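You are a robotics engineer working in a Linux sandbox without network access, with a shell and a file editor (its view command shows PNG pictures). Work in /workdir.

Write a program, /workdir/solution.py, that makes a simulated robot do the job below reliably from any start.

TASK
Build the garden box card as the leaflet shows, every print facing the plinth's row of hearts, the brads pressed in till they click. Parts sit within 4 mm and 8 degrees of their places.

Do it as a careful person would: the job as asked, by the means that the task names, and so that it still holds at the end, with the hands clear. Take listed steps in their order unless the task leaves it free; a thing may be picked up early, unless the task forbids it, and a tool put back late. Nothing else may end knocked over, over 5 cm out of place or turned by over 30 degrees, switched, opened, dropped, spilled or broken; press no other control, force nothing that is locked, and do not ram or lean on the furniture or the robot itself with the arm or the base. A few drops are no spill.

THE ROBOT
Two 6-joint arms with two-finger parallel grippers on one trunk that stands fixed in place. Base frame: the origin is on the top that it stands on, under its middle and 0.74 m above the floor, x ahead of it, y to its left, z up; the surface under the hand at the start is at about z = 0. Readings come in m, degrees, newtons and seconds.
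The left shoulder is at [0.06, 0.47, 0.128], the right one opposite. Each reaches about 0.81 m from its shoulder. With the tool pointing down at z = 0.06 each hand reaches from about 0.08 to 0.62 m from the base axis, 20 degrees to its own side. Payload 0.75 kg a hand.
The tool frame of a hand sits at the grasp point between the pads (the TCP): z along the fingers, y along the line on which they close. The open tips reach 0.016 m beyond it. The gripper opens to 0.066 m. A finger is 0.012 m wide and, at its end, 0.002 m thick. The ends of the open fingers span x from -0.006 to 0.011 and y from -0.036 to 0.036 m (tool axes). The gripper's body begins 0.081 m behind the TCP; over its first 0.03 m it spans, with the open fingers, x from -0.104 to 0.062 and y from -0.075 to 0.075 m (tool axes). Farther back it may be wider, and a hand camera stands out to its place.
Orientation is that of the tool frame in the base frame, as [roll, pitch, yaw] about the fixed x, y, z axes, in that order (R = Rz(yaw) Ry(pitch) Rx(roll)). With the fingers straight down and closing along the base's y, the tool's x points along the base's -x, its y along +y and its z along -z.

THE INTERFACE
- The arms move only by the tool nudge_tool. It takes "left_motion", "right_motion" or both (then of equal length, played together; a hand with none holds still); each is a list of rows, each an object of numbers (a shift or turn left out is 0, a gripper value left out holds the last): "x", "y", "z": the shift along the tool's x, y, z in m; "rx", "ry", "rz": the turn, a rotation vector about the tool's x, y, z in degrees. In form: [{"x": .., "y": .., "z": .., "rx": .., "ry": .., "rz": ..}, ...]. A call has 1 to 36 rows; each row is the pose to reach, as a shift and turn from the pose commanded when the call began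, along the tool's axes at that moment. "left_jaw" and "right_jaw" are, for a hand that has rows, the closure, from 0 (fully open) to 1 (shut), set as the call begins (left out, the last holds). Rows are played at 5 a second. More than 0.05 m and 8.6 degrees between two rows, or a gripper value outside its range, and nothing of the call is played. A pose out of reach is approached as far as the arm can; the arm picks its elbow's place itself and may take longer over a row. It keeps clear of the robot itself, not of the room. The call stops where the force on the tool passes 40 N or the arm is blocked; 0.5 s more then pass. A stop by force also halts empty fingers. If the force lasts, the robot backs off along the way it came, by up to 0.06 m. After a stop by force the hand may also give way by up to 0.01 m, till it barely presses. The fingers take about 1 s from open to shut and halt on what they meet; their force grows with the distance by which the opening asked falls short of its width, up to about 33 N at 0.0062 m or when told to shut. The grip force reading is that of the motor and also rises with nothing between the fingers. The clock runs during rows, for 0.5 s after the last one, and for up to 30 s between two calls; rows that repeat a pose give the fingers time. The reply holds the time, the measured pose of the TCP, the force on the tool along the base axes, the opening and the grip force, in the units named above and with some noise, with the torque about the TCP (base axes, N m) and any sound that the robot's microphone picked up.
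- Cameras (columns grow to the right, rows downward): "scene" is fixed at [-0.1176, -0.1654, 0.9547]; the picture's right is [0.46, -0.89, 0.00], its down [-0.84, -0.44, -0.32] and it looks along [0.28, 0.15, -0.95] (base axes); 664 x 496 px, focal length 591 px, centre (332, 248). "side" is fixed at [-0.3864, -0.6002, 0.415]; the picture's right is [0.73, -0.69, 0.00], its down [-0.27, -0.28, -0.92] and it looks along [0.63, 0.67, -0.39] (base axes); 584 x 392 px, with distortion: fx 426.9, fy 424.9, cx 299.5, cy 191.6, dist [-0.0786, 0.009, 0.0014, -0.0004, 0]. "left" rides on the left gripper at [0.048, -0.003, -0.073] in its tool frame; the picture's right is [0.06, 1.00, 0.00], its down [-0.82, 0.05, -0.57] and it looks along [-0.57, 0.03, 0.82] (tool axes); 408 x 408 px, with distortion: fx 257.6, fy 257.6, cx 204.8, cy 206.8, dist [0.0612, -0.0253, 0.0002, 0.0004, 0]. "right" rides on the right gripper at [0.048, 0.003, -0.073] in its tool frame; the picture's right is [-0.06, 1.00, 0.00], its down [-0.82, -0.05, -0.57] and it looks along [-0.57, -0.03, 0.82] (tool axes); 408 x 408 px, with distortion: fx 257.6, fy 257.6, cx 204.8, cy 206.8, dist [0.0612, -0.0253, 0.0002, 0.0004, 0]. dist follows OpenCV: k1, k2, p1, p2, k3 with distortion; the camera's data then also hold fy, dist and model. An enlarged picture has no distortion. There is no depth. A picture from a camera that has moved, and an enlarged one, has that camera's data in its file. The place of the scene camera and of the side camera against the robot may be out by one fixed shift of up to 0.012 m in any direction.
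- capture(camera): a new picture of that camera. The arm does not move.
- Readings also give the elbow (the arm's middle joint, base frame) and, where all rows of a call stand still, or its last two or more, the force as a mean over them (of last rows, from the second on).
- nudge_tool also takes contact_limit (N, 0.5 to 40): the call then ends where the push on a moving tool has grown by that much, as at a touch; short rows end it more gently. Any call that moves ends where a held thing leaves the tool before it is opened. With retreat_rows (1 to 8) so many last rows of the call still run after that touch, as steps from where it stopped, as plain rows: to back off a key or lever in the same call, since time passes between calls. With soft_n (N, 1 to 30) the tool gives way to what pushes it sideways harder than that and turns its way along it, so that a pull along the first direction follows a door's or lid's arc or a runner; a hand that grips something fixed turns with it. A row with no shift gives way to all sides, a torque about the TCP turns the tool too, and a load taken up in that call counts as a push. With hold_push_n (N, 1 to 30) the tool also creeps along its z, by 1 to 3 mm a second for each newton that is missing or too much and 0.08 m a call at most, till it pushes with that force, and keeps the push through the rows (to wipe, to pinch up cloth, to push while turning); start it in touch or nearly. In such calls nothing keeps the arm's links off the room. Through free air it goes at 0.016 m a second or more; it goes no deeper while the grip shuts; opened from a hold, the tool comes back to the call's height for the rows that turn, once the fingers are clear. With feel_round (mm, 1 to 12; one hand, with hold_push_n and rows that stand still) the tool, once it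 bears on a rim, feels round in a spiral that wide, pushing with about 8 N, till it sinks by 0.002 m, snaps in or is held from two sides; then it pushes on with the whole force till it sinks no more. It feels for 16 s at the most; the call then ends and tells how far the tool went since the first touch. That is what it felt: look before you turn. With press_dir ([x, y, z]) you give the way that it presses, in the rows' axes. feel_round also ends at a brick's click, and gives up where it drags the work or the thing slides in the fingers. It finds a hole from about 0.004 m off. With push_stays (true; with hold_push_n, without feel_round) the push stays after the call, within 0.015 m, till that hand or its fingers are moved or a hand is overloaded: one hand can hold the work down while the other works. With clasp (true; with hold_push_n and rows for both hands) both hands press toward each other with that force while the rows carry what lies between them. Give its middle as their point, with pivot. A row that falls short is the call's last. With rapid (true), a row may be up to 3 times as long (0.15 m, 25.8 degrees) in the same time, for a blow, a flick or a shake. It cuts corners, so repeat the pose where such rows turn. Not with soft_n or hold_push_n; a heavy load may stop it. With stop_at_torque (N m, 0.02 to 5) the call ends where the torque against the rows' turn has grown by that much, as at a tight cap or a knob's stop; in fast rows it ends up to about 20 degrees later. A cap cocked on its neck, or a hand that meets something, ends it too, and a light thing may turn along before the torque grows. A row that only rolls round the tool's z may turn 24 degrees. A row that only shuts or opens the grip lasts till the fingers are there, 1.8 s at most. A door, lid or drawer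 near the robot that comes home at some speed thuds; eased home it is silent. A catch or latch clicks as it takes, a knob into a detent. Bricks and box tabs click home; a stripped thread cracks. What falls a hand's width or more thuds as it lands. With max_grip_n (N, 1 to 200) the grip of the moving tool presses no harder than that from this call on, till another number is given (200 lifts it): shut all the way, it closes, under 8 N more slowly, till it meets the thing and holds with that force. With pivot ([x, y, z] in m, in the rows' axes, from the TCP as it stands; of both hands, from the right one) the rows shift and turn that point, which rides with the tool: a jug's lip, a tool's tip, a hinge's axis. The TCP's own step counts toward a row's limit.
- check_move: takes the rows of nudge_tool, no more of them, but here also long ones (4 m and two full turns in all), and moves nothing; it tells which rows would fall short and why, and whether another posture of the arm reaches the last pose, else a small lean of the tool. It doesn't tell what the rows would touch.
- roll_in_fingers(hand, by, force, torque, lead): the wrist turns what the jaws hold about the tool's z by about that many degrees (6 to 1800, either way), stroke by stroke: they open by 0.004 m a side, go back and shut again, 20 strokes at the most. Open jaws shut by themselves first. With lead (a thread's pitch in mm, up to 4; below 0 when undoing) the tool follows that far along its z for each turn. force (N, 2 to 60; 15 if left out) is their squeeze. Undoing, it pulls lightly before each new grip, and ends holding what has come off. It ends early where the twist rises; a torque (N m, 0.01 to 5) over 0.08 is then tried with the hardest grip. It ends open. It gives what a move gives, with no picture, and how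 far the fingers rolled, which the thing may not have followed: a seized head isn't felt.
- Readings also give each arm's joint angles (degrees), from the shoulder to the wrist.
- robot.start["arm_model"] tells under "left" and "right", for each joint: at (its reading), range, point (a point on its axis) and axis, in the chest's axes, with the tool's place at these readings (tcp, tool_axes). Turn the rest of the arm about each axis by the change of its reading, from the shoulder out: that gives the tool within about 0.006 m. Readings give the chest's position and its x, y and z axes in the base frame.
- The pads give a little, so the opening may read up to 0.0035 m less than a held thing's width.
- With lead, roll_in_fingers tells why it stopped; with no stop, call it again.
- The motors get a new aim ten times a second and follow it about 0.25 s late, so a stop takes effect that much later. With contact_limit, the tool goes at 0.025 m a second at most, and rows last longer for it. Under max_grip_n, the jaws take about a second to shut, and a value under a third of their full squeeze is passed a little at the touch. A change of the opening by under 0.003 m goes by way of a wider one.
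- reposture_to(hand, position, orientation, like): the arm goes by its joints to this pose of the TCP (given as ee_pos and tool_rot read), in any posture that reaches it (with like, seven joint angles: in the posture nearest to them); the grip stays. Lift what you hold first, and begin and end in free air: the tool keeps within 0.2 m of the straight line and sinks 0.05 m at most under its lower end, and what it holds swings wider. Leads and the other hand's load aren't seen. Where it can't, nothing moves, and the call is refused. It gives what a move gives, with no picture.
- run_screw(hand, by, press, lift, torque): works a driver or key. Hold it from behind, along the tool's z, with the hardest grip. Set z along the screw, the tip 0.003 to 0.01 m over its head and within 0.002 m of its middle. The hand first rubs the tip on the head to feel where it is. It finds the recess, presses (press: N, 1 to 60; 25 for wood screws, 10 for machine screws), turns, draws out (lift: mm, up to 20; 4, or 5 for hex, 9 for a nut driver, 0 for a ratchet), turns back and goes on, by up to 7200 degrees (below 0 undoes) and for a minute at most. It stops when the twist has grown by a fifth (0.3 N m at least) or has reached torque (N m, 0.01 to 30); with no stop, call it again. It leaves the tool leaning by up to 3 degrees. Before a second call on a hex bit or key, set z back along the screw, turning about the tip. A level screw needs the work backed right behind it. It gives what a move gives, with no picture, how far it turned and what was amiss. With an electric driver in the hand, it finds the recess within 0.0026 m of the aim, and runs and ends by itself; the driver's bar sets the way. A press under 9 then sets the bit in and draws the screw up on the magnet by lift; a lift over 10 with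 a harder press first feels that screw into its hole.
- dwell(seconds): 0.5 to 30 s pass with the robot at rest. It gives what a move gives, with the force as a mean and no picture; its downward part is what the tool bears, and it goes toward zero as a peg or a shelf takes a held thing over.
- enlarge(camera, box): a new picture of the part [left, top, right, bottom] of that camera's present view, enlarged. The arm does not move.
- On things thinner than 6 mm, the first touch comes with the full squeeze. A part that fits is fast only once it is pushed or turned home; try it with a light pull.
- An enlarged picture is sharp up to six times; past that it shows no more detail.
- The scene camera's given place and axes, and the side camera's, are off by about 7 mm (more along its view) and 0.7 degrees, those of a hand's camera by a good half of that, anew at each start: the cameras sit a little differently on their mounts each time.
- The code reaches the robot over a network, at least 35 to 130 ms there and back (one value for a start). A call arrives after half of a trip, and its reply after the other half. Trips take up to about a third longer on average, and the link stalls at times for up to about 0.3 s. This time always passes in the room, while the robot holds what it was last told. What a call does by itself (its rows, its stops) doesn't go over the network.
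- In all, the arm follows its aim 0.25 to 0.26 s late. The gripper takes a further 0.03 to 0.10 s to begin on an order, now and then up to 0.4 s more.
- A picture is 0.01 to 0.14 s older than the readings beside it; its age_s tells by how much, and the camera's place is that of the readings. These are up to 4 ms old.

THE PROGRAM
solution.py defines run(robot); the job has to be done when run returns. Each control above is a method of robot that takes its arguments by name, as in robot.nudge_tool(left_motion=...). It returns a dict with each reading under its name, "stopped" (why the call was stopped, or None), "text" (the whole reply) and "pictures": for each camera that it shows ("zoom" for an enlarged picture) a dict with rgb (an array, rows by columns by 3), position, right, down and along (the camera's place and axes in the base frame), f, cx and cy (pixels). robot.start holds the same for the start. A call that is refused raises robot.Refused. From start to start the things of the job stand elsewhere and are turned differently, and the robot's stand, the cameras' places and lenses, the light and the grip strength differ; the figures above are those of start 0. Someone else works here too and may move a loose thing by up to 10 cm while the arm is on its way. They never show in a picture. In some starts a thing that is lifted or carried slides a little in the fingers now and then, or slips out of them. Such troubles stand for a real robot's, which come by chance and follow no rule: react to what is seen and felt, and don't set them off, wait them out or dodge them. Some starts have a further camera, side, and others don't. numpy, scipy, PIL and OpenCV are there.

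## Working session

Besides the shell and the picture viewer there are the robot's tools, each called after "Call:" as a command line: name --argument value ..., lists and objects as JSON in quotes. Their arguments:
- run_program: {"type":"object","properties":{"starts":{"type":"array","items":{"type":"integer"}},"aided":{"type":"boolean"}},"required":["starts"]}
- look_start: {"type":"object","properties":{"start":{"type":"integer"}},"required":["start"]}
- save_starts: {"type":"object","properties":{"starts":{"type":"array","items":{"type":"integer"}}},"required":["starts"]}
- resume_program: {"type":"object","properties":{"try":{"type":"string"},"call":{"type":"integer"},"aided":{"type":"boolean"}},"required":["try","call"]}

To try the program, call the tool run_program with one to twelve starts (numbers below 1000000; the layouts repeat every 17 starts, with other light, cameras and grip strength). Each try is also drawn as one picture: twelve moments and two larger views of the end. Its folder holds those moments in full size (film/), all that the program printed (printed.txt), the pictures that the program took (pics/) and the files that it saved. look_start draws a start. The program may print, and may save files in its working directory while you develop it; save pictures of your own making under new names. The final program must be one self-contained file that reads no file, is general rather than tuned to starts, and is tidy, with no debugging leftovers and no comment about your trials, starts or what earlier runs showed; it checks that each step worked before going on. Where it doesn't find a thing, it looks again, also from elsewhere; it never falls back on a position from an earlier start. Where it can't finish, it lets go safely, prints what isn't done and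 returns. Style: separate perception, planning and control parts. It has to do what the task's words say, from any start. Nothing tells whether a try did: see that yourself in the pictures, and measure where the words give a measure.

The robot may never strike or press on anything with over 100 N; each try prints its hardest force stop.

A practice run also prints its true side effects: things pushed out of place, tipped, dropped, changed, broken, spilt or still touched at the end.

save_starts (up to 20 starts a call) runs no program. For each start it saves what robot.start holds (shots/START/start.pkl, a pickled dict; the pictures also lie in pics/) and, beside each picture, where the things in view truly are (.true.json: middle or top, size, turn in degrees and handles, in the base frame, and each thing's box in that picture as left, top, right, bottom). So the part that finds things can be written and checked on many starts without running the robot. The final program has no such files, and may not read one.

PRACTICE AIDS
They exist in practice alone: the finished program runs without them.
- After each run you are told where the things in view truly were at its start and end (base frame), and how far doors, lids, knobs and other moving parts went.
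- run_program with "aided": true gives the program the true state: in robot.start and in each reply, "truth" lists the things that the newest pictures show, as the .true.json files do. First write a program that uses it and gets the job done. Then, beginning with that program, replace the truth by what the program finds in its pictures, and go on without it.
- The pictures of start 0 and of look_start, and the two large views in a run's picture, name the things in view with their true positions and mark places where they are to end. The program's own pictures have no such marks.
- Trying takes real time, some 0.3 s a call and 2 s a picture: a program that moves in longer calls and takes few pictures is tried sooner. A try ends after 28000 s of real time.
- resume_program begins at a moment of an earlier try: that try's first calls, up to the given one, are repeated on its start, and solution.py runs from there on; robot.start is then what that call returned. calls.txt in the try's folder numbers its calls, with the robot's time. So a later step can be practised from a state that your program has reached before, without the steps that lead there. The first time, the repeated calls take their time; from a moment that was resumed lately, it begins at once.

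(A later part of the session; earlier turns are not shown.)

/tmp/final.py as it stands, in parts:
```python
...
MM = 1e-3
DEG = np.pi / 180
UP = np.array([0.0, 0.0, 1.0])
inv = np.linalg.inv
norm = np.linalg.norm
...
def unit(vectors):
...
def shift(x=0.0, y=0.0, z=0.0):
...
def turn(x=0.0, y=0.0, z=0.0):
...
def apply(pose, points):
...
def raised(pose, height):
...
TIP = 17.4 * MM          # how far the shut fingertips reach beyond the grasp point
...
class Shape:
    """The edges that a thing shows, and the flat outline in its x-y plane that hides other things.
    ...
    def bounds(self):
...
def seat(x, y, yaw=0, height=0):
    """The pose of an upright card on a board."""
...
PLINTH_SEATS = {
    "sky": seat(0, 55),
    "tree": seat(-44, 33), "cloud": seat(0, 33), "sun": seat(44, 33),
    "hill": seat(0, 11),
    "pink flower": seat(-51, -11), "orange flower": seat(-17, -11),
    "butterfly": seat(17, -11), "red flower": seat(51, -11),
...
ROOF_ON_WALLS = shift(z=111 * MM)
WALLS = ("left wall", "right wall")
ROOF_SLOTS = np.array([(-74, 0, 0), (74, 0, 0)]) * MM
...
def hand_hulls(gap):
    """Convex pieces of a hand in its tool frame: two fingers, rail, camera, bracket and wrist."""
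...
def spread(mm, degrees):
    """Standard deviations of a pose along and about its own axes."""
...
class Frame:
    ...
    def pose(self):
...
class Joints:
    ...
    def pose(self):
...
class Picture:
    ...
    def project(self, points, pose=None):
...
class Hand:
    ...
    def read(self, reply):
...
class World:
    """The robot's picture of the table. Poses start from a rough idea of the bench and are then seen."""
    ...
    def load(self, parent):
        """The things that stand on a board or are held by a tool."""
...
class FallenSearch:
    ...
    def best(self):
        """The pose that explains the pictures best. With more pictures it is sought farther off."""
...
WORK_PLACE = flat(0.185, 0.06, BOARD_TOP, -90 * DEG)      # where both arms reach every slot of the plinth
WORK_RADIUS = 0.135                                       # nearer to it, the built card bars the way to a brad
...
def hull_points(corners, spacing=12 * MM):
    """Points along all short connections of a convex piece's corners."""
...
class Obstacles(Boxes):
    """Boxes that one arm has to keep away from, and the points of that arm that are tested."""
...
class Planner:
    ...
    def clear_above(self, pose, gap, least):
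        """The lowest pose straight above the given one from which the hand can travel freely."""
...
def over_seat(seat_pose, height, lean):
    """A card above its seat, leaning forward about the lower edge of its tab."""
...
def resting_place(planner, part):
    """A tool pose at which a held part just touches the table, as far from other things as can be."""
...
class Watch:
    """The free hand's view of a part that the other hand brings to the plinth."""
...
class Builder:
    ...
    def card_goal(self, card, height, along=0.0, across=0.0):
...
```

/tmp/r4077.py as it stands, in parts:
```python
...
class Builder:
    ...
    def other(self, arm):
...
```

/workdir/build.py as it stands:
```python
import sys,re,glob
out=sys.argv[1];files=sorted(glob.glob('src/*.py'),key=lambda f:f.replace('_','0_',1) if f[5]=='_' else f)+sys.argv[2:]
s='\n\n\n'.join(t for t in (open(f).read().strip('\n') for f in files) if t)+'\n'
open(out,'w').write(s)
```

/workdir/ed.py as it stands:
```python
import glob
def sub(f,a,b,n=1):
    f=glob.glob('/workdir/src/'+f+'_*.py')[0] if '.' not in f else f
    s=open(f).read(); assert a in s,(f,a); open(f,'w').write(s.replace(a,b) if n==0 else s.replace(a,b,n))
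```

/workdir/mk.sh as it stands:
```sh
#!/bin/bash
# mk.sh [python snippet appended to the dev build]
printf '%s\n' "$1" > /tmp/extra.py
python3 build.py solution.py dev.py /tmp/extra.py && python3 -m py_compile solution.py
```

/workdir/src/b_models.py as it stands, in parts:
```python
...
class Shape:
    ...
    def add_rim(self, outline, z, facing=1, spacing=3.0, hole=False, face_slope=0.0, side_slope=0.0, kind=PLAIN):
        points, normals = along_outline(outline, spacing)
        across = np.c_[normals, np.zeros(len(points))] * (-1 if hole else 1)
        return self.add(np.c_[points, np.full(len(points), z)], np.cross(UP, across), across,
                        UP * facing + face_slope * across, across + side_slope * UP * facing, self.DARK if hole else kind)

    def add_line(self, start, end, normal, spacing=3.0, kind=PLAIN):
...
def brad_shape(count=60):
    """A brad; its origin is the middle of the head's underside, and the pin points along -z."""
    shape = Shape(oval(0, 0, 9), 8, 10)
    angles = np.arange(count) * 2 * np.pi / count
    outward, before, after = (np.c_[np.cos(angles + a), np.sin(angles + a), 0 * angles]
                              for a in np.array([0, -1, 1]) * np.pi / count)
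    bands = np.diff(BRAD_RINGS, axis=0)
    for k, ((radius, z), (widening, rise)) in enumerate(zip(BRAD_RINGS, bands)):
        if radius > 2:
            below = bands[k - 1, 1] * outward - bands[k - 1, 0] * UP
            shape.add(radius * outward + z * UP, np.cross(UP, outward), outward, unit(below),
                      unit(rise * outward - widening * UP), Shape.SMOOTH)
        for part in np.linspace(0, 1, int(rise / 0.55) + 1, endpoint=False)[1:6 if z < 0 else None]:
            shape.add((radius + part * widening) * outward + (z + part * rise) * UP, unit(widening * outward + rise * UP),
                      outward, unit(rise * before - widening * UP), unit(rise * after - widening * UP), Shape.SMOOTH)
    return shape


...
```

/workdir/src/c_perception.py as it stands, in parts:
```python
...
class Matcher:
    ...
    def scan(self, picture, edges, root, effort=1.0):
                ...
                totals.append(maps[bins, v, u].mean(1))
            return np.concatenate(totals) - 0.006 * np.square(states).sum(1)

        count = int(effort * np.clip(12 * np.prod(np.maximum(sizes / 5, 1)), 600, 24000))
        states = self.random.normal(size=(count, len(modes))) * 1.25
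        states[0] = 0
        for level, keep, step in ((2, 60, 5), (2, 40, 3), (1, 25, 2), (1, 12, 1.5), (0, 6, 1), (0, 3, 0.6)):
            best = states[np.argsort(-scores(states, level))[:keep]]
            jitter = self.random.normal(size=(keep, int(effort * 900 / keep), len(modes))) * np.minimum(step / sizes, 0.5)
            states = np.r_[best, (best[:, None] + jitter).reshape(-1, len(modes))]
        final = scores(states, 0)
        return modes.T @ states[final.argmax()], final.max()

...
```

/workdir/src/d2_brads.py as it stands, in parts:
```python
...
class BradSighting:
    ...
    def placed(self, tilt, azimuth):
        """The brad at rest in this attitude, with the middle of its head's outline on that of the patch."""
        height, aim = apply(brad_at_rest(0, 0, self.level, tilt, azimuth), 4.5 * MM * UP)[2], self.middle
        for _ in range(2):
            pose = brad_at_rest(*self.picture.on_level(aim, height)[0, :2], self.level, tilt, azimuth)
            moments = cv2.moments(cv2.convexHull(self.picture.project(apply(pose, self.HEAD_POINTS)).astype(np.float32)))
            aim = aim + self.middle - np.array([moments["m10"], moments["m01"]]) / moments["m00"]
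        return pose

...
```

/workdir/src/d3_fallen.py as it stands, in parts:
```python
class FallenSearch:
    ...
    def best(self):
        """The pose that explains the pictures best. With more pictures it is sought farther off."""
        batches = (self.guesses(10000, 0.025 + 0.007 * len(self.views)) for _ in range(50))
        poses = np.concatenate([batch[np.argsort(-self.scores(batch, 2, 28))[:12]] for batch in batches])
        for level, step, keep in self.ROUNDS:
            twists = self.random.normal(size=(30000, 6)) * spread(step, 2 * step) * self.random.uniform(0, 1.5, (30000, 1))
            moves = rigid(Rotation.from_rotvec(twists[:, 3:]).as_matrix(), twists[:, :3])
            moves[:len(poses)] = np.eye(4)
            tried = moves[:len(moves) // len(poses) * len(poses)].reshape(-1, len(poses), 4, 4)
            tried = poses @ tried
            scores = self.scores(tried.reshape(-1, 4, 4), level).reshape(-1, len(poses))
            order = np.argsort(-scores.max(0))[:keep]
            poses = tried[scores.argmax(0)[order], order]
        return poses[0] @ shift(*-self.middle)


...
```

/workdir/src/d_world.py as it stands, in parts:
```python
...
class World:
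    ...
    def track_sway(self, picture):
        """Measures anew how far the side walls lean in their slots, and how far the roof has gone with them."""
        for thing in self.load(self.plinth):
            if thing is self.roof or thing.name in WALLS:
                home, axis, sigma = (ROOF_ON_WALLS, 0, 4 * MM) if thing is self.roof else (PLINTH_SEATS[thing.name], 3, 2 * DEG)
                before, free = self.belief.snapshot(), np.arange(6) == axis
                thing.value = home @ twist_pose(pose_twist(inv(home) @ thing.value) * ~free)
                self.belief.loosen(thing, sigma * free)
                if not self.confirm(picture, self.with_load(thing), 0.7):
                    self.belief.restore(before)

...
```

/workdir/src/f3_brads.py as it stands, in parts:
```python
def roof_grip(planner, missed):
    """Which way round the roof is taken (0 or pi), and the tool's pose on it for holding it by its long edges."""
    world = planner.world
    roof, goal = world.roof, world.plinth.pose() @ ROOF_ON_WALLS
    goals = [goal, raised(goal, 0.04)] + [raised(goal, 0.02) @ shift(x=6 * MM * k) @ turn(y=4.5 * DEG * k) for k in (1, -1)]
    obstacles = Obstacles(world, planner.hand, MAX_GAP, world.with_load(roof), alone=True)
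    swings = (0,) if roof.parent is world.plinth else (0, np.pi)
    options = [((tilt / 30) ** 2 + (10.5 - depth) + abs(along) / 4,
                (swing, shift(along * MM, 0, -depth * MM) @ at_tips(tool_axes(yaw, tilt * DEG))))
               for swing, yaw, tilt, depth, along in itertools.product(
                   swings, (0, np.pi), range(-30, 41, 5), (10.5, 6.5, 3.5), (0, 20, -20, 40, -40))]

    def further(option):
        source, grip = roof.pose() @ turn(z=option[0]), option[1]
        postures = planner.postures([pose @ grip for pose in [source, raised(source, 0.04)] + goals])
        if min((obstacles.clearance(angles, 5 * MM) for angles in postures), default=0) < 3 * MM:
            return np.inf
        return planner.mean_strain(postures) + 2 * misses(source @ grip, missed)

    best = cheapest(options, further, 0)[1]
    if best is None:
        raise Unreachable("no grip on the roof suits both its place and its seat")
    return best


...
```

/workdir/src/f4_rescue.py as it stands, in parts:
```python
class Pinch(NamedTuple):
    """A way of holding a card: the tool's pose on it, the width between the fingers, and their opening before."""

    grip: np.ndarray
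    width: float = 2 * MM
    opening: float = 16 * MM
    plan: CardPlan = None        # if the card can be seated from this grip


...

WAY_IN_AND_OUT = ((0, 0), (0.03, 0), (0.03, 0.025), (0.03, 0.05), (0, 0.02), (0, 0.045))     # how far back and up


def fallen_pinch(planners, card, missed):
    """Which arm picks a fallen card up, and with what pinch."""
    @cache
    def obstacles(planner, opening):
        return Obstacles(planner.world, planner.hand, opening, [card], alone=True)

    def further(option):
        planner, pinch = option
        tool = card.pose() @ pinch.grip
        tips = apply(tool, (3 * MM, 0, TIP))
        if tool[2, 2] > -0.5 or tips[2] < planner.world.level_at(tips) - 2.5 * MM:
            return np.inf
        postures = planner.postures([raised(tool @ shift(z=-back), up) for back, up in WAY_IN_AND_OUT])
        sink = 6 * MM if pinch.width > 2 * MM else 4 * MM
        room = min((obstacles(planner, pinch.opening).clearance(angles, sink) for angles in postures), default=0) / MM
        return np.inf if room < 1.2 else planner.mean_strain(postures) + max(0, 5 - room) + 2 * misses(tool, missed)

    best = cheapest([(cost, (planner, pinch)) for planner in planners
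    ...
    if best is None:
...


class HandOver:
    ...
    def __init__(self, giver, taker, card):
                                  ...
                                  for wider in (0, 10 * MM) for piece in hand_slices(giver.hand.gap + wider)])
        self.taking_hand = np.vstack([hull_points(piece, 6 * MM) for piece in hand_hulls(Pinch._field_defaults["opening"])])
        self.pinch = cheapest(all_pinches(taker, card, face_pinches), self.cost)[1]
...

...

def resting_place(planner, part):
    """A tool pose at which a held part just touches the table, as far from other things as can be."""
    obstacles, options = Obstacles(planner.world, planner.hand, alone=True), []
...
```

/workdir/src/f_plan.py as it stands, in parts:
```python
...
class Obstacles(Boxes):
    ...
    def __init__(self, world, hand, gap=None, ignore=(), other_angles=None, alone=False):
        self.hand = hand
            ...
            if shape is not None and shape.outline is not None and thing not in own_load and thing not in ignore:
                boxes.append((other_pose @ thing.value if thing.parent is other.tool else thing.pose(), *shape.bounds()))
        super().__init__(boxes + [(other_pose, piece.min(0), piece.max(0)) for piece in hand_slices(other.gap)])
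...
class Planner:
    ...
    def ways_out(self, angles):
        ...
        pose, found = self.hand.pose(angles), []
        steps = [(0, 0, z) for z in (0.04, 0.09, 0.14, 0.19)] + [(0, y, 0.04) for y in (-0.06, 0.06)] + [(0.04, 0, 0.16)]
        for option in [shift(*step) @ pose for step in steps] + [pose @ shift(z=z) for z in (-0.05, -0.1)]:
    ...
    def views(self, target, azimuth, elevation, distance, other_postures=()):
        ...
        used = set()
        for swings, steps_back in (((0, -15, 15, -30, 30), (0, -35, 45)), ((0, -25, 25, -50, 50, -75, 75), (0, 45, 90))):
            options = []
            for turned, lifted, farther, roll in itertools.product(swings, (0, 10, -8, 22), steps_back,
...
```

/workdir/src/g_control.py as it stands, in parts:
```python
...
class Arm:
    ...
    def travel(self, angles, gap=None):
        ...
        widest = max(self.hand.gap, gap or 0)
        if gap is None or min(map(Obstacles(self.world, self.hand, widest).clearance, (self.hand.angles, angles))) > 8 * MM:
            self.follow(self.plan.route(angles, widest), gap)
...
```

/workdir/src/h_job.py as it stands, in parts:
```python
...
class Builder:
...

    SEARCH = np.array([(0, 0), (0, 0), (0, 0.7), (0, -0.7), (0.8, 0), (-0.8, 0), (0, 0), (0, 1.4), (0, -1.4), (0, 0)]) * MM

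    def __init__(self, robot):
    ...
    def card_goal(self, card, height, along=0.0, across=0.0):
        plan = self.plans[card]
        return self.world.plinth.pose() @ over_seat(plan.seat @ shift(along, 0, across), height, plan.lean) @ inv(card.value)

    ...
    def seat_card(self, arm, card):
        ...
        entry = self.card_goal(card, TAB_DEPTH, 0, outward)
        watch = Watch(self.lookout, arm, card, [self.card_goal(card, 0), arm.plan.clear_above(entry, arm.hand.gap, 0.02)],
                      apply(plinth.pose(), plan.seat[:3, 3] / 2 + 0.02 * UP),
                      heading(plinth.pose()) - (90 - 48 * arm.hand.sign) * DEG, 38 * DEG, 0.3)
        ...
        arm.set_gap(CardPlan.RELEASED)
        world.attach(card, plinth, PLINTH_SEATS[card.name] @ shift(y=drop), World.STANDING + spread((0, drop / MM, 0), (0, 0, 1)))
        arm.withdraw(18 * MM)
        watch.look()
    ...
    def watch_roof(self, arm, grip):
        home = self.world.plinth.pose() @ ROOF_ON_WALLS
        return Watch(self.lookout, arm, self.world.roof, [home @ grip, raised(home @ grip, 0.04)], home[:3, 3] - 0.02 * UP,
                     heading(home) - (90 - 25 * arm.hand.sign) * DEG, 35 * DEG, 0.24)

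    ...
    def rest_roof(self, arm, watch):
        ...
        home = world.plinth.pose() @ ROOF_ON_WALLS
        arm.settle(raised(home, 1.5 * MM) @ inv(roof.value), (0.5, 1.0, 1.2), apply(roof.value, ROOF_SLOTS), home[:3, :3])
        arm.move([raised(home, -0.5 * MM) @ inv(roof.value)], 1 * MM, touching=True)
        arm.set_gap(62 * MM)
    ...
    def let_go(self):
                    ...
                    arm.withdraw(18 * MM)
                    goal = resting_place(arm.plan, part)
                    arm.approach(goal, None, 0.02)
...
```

```bash
cd /workdir && cat > /tmp/e.py <<'EOF'
from ed import sub
import glob,re
sub('b','''across + side_slope * UP * facing, self.DARK if hole else kind)''','''across + side_slope * UP * facing,
                        self.DARK if hole else kind)''')
sub('b','''(z + part * rise) * UP, unit(widening * outward + rise * UP),
                      outward, unit(rise * before - widening * UP), unit(rise * after - widening * UP), Shape.SMOOTH)''','''(z + part * rise) * UP,
                      unit(widening * outward + rise * UP), outward, unit(rise * before - widening * UP),
                      unit(rise * after - widening * UP), Shape.SMOOTH)''')
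sub('c','''            jitter = self.random.normal(size=(keep, int(effort * 900 / keep), len(modes))) * np.minimum(step / sizes, 0.5)
            states = np.r_[best, (best[:, None] + jitter).reshape(-1, len(modes))]''','''            jitter = self.random.normal(size=(keep, int(effort * 900 / keep), len(modes)))
            states = np.r_[best, (best[:, None] + jitter * np.minimum(step / sizes, 0.5)).reshape(-1, len(modes))]''')
sub('d2','''            moments = cv2.moments(cv2.convexHull(self.picture.project(apply(pose, self.HEAD_POINTS)).astype(np.float32)))''','''            pixels = self.picture.project(apply(pose, self.HEAD_POINTS))
            moments = cv2.moments(cv2.convexHull(pixels.astype(np.float32)))''')
sub('d3','''            twists = self.random.normal(size=(30000, 6)) * spread(step, 2 * step) * self.random.uniform(0, 1.5, (30000, 1))''','''            twists = self.random.normal(size=(30000, 6)) * spread(step, 2 * step)
            twists *= self.random.uniform(0, 1.5, (len(twists), 1))''')
sub('d','''        for thing in self.load(self.plinth):
            if thing is self.roof or thing.name in WALLS:
                home, axis, sigma = (ROOF_ON_WALLS, 0, 4 * MM) if thing is self.roof else (PLINTH_SEATS[thing.name], 3, 2 * DEG)
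''','''        sways = {name: (PLINTH_SEATS[name], 3, 2 * DEG) for name in WALLS} | {"roof": (ROOF_ON_WALLS, 0, 4 * MM)}
        for thing in self.load(self.plinth):
            if thing.name in sways:
                home, axis, sigma = sways[thing.name]
''')
sub('f3','''    goals = [goal, raised(goal, 0.04)] + [raised(goal, 0.02) @ shift(x=6 * MM * k) @ turn(y=4.5 * DEG * k) for k in (1, -1)]''','''    goals = [goal, raised(goal, 0.04)] \\
        + [raised(goal, 0.02) @ shift(x=6 * MM * sign) @ turn(y=4.5 * DEG * sign) for sign in (1, -1)]''')
sub('f3','''            if np.ptp(levels) < 2 * MM and norm(place[:2] - WORK_PLACE[:2, 3]) > WORK_RADIUS + 0.02 and not props.all() \\
                    and all(''','''            if np.ptp(levels) < 2 * MM and norm(place[:2] - WORK_PLACE[:2, 3]) > WORK_RADIUS + 0.02 \\
                    and not props.all() and all(''')
sub('f4','''        self.taking_hand = np.vstack([hull_points(piece, 6 * MM) for piece in hand_hulls(Pinch._field_defaults["opening"])])''','''        self.taking_hand = np.vstack([hull_points(piece, 6 * MM) for piece in hand_hulls(FACE_OPENING)])''')
sub('f4','''class Pinch(NamedTuple):''','''FACE_OPENING = 16 * MM       # of the fingers round a card that stands in no slot
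WAY_IN_AND_OUT = ((0, 0), (0.03, 0), (0.03, 0.025), (0.03, 0.05), (0, 0.02), (0, 0.045))     # how far back and up


class Pinch(NamedTuple):''')
sub('f4','''WAY_IN_AND_OUT = ((0, 0), (0.03, 0), (0.03, 0.025), (0.03, 0.05), (0, 0.02), (0, 0.045))     # how far back and up


def fallen_pinch(''','def fallen_pinch(')
sub('f4','opening: float = 16 * MM','opening: float = FACE_OPENING')
sub('f4','''def resting_place(planner, part):
    """A tool pose at which a held part just touches''','''def resting_place(planner):
    """A tool pose at which the held part just touches''')
sub('h','resting_place(arm.plan, part)','resting_place(arm.plan)')
sub('f','''                boxes.append((other_pose @ thing.value if thing.parent is other.tool else thing.pose(), *shape.bounds()))''','''                pose = other_pose @ thing.value if thing.parent is other.tool else thing.pose()
                boxes.append((pose, *shape.bounds()))''')
sub('f','''        steps = [(0, 0, z) for z in (0.04, 0.09, 0.14, 0.19)] + [(0, y, 0.04) for y in (-0.06, 0.06)] + [(0.04, 0, 0.16)]''','''        steps = [(0, 0, z) for z in (0.04, 0.09, 0.14, 0.19)] + [(0, -0.06, 0.04), (0, 0.06, 0.04), (0.04, 0, 0.16)]''')
sub('f','''(0, -35, 45)), ((0, -25''','''(0, -35, 45)),
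                                   ((0, -25''')
sub('g','''        if gap is None or min(map(Obstacles(self.world, self.hand, widest).clearance, (self.hand.angles, angles))) > 8 * MM:''','''        ends = (self.hand.angles, angles)
        if gap is None or min(map(Obstacles(self.world, self.hand, widest).clearance, ends)) > 8 * MM:''')
sub('h','''    SEARCH = np.array([(0, 0), (0, 0), (0, 0.7), (0, -0.7), (0.8, 0), (-0.8, 0), (0, 0), (0, 1.4), (0, -1.4), (0, 0)]) * MM
''','''    # Where a tab is aimed at one try after another, along and across its slot.
    SEARCH = MM * np.array([(0, 0), (0, 0), (0, 0.7), (0, -0.7), (0.8, 0), (-0.8, 0),
                            (0, 0), (0, 1.4), (0, -1.4), (0, 0)])
''')
sub('h','''                return start @ shift(0, sign * gap / 2, TIP - first * MM) @ turn(x=sign * (second - first) * MM / opening) \\
                    @ shift(0, -sign * opening / 2, -TIP)''','''                return start @ shift(0, sign * gap / 2, TIP - first * MM) \\
                    @ turn(x=sign * (second - first) * MM / opening) @ shift(0, -sign * opening / 2, -TIP)''')
sub('h','''        return self.world.plinth.pose() @ over_seat(plan.seat @ shift(along, 0, across), height, plan.lean) @ inv(card.value)''','''        place = over_seat(plan.seat @ shift(along, 0, across), height, plan.lean)
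        return self.world.plinth.pose() @ place @ inv(card.value)''')
sub('h','''        watch = Watch(self.lookout, arm, card, [self.card_goal(card, 0), arm.plan.clear_above(entry, arm.hand.gap, 0.02)],
                      apply(plinth.pose(), plan.seat[:3, 3] / 2 + 0.02 * UP),''','''        goals = [self.card_goal(card, 0), arm.plan.clear_above(entry, arm.hand.gap, 0.02)]
        watch = Watch(self.lookout, arm, card, goals, apply(plinth.pose(), plan.seat[:3, 3] / 2 + 0.02 * UP),''')
sub('h','''PLINTH_SEATS[card.name] @ shift(y=drop), World.STANDING''','''PLINTH_SEATS[card.name] @ shift(y=drop),
                     World.STANDING''')
sub('h','''raised(home @ grip, 0.04)], home[:3, 3] - 0.02 * UP,
                     heading''','''raised(home @ grip, 0.04)],
                     home[:3, 3] - 0.02 * UP, heading''')
sub('h','''(0.5, 1.0, 1.2), apply(roof.value, ROOF_SLOTS), home[:3, :3])''','''(0.5, 1.0, 1.2), apply(roof.value, ROOF_SLOTS),
                   home[:3, :3])''')
for f in glob.glob('src/*.py'):
    s=open(f).read(); open(f,'w').write(re.sub(r'\n{4,}','\n\n\n',s).rstrip('\n')+'\n')
EOF
PYTHONPATH=. python3 /tmp/e.py && awk 'length>120 {print FILENAME":"FNR": "$0}' src/*.py; rm -rf /tmp/src_026; cp -r src /tmp/src_026; timeout 400 python3 mock.py 14 2>&1 | tail -5; ./mk.sh ""
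```

```text
    brad right 0 [ 342. -308.    8.] seat
    brad right 10 [144. -72.   8.] seat
    brad right -35 [ 300. -330.    8.] seat
layout 14 522 154 775 82
```

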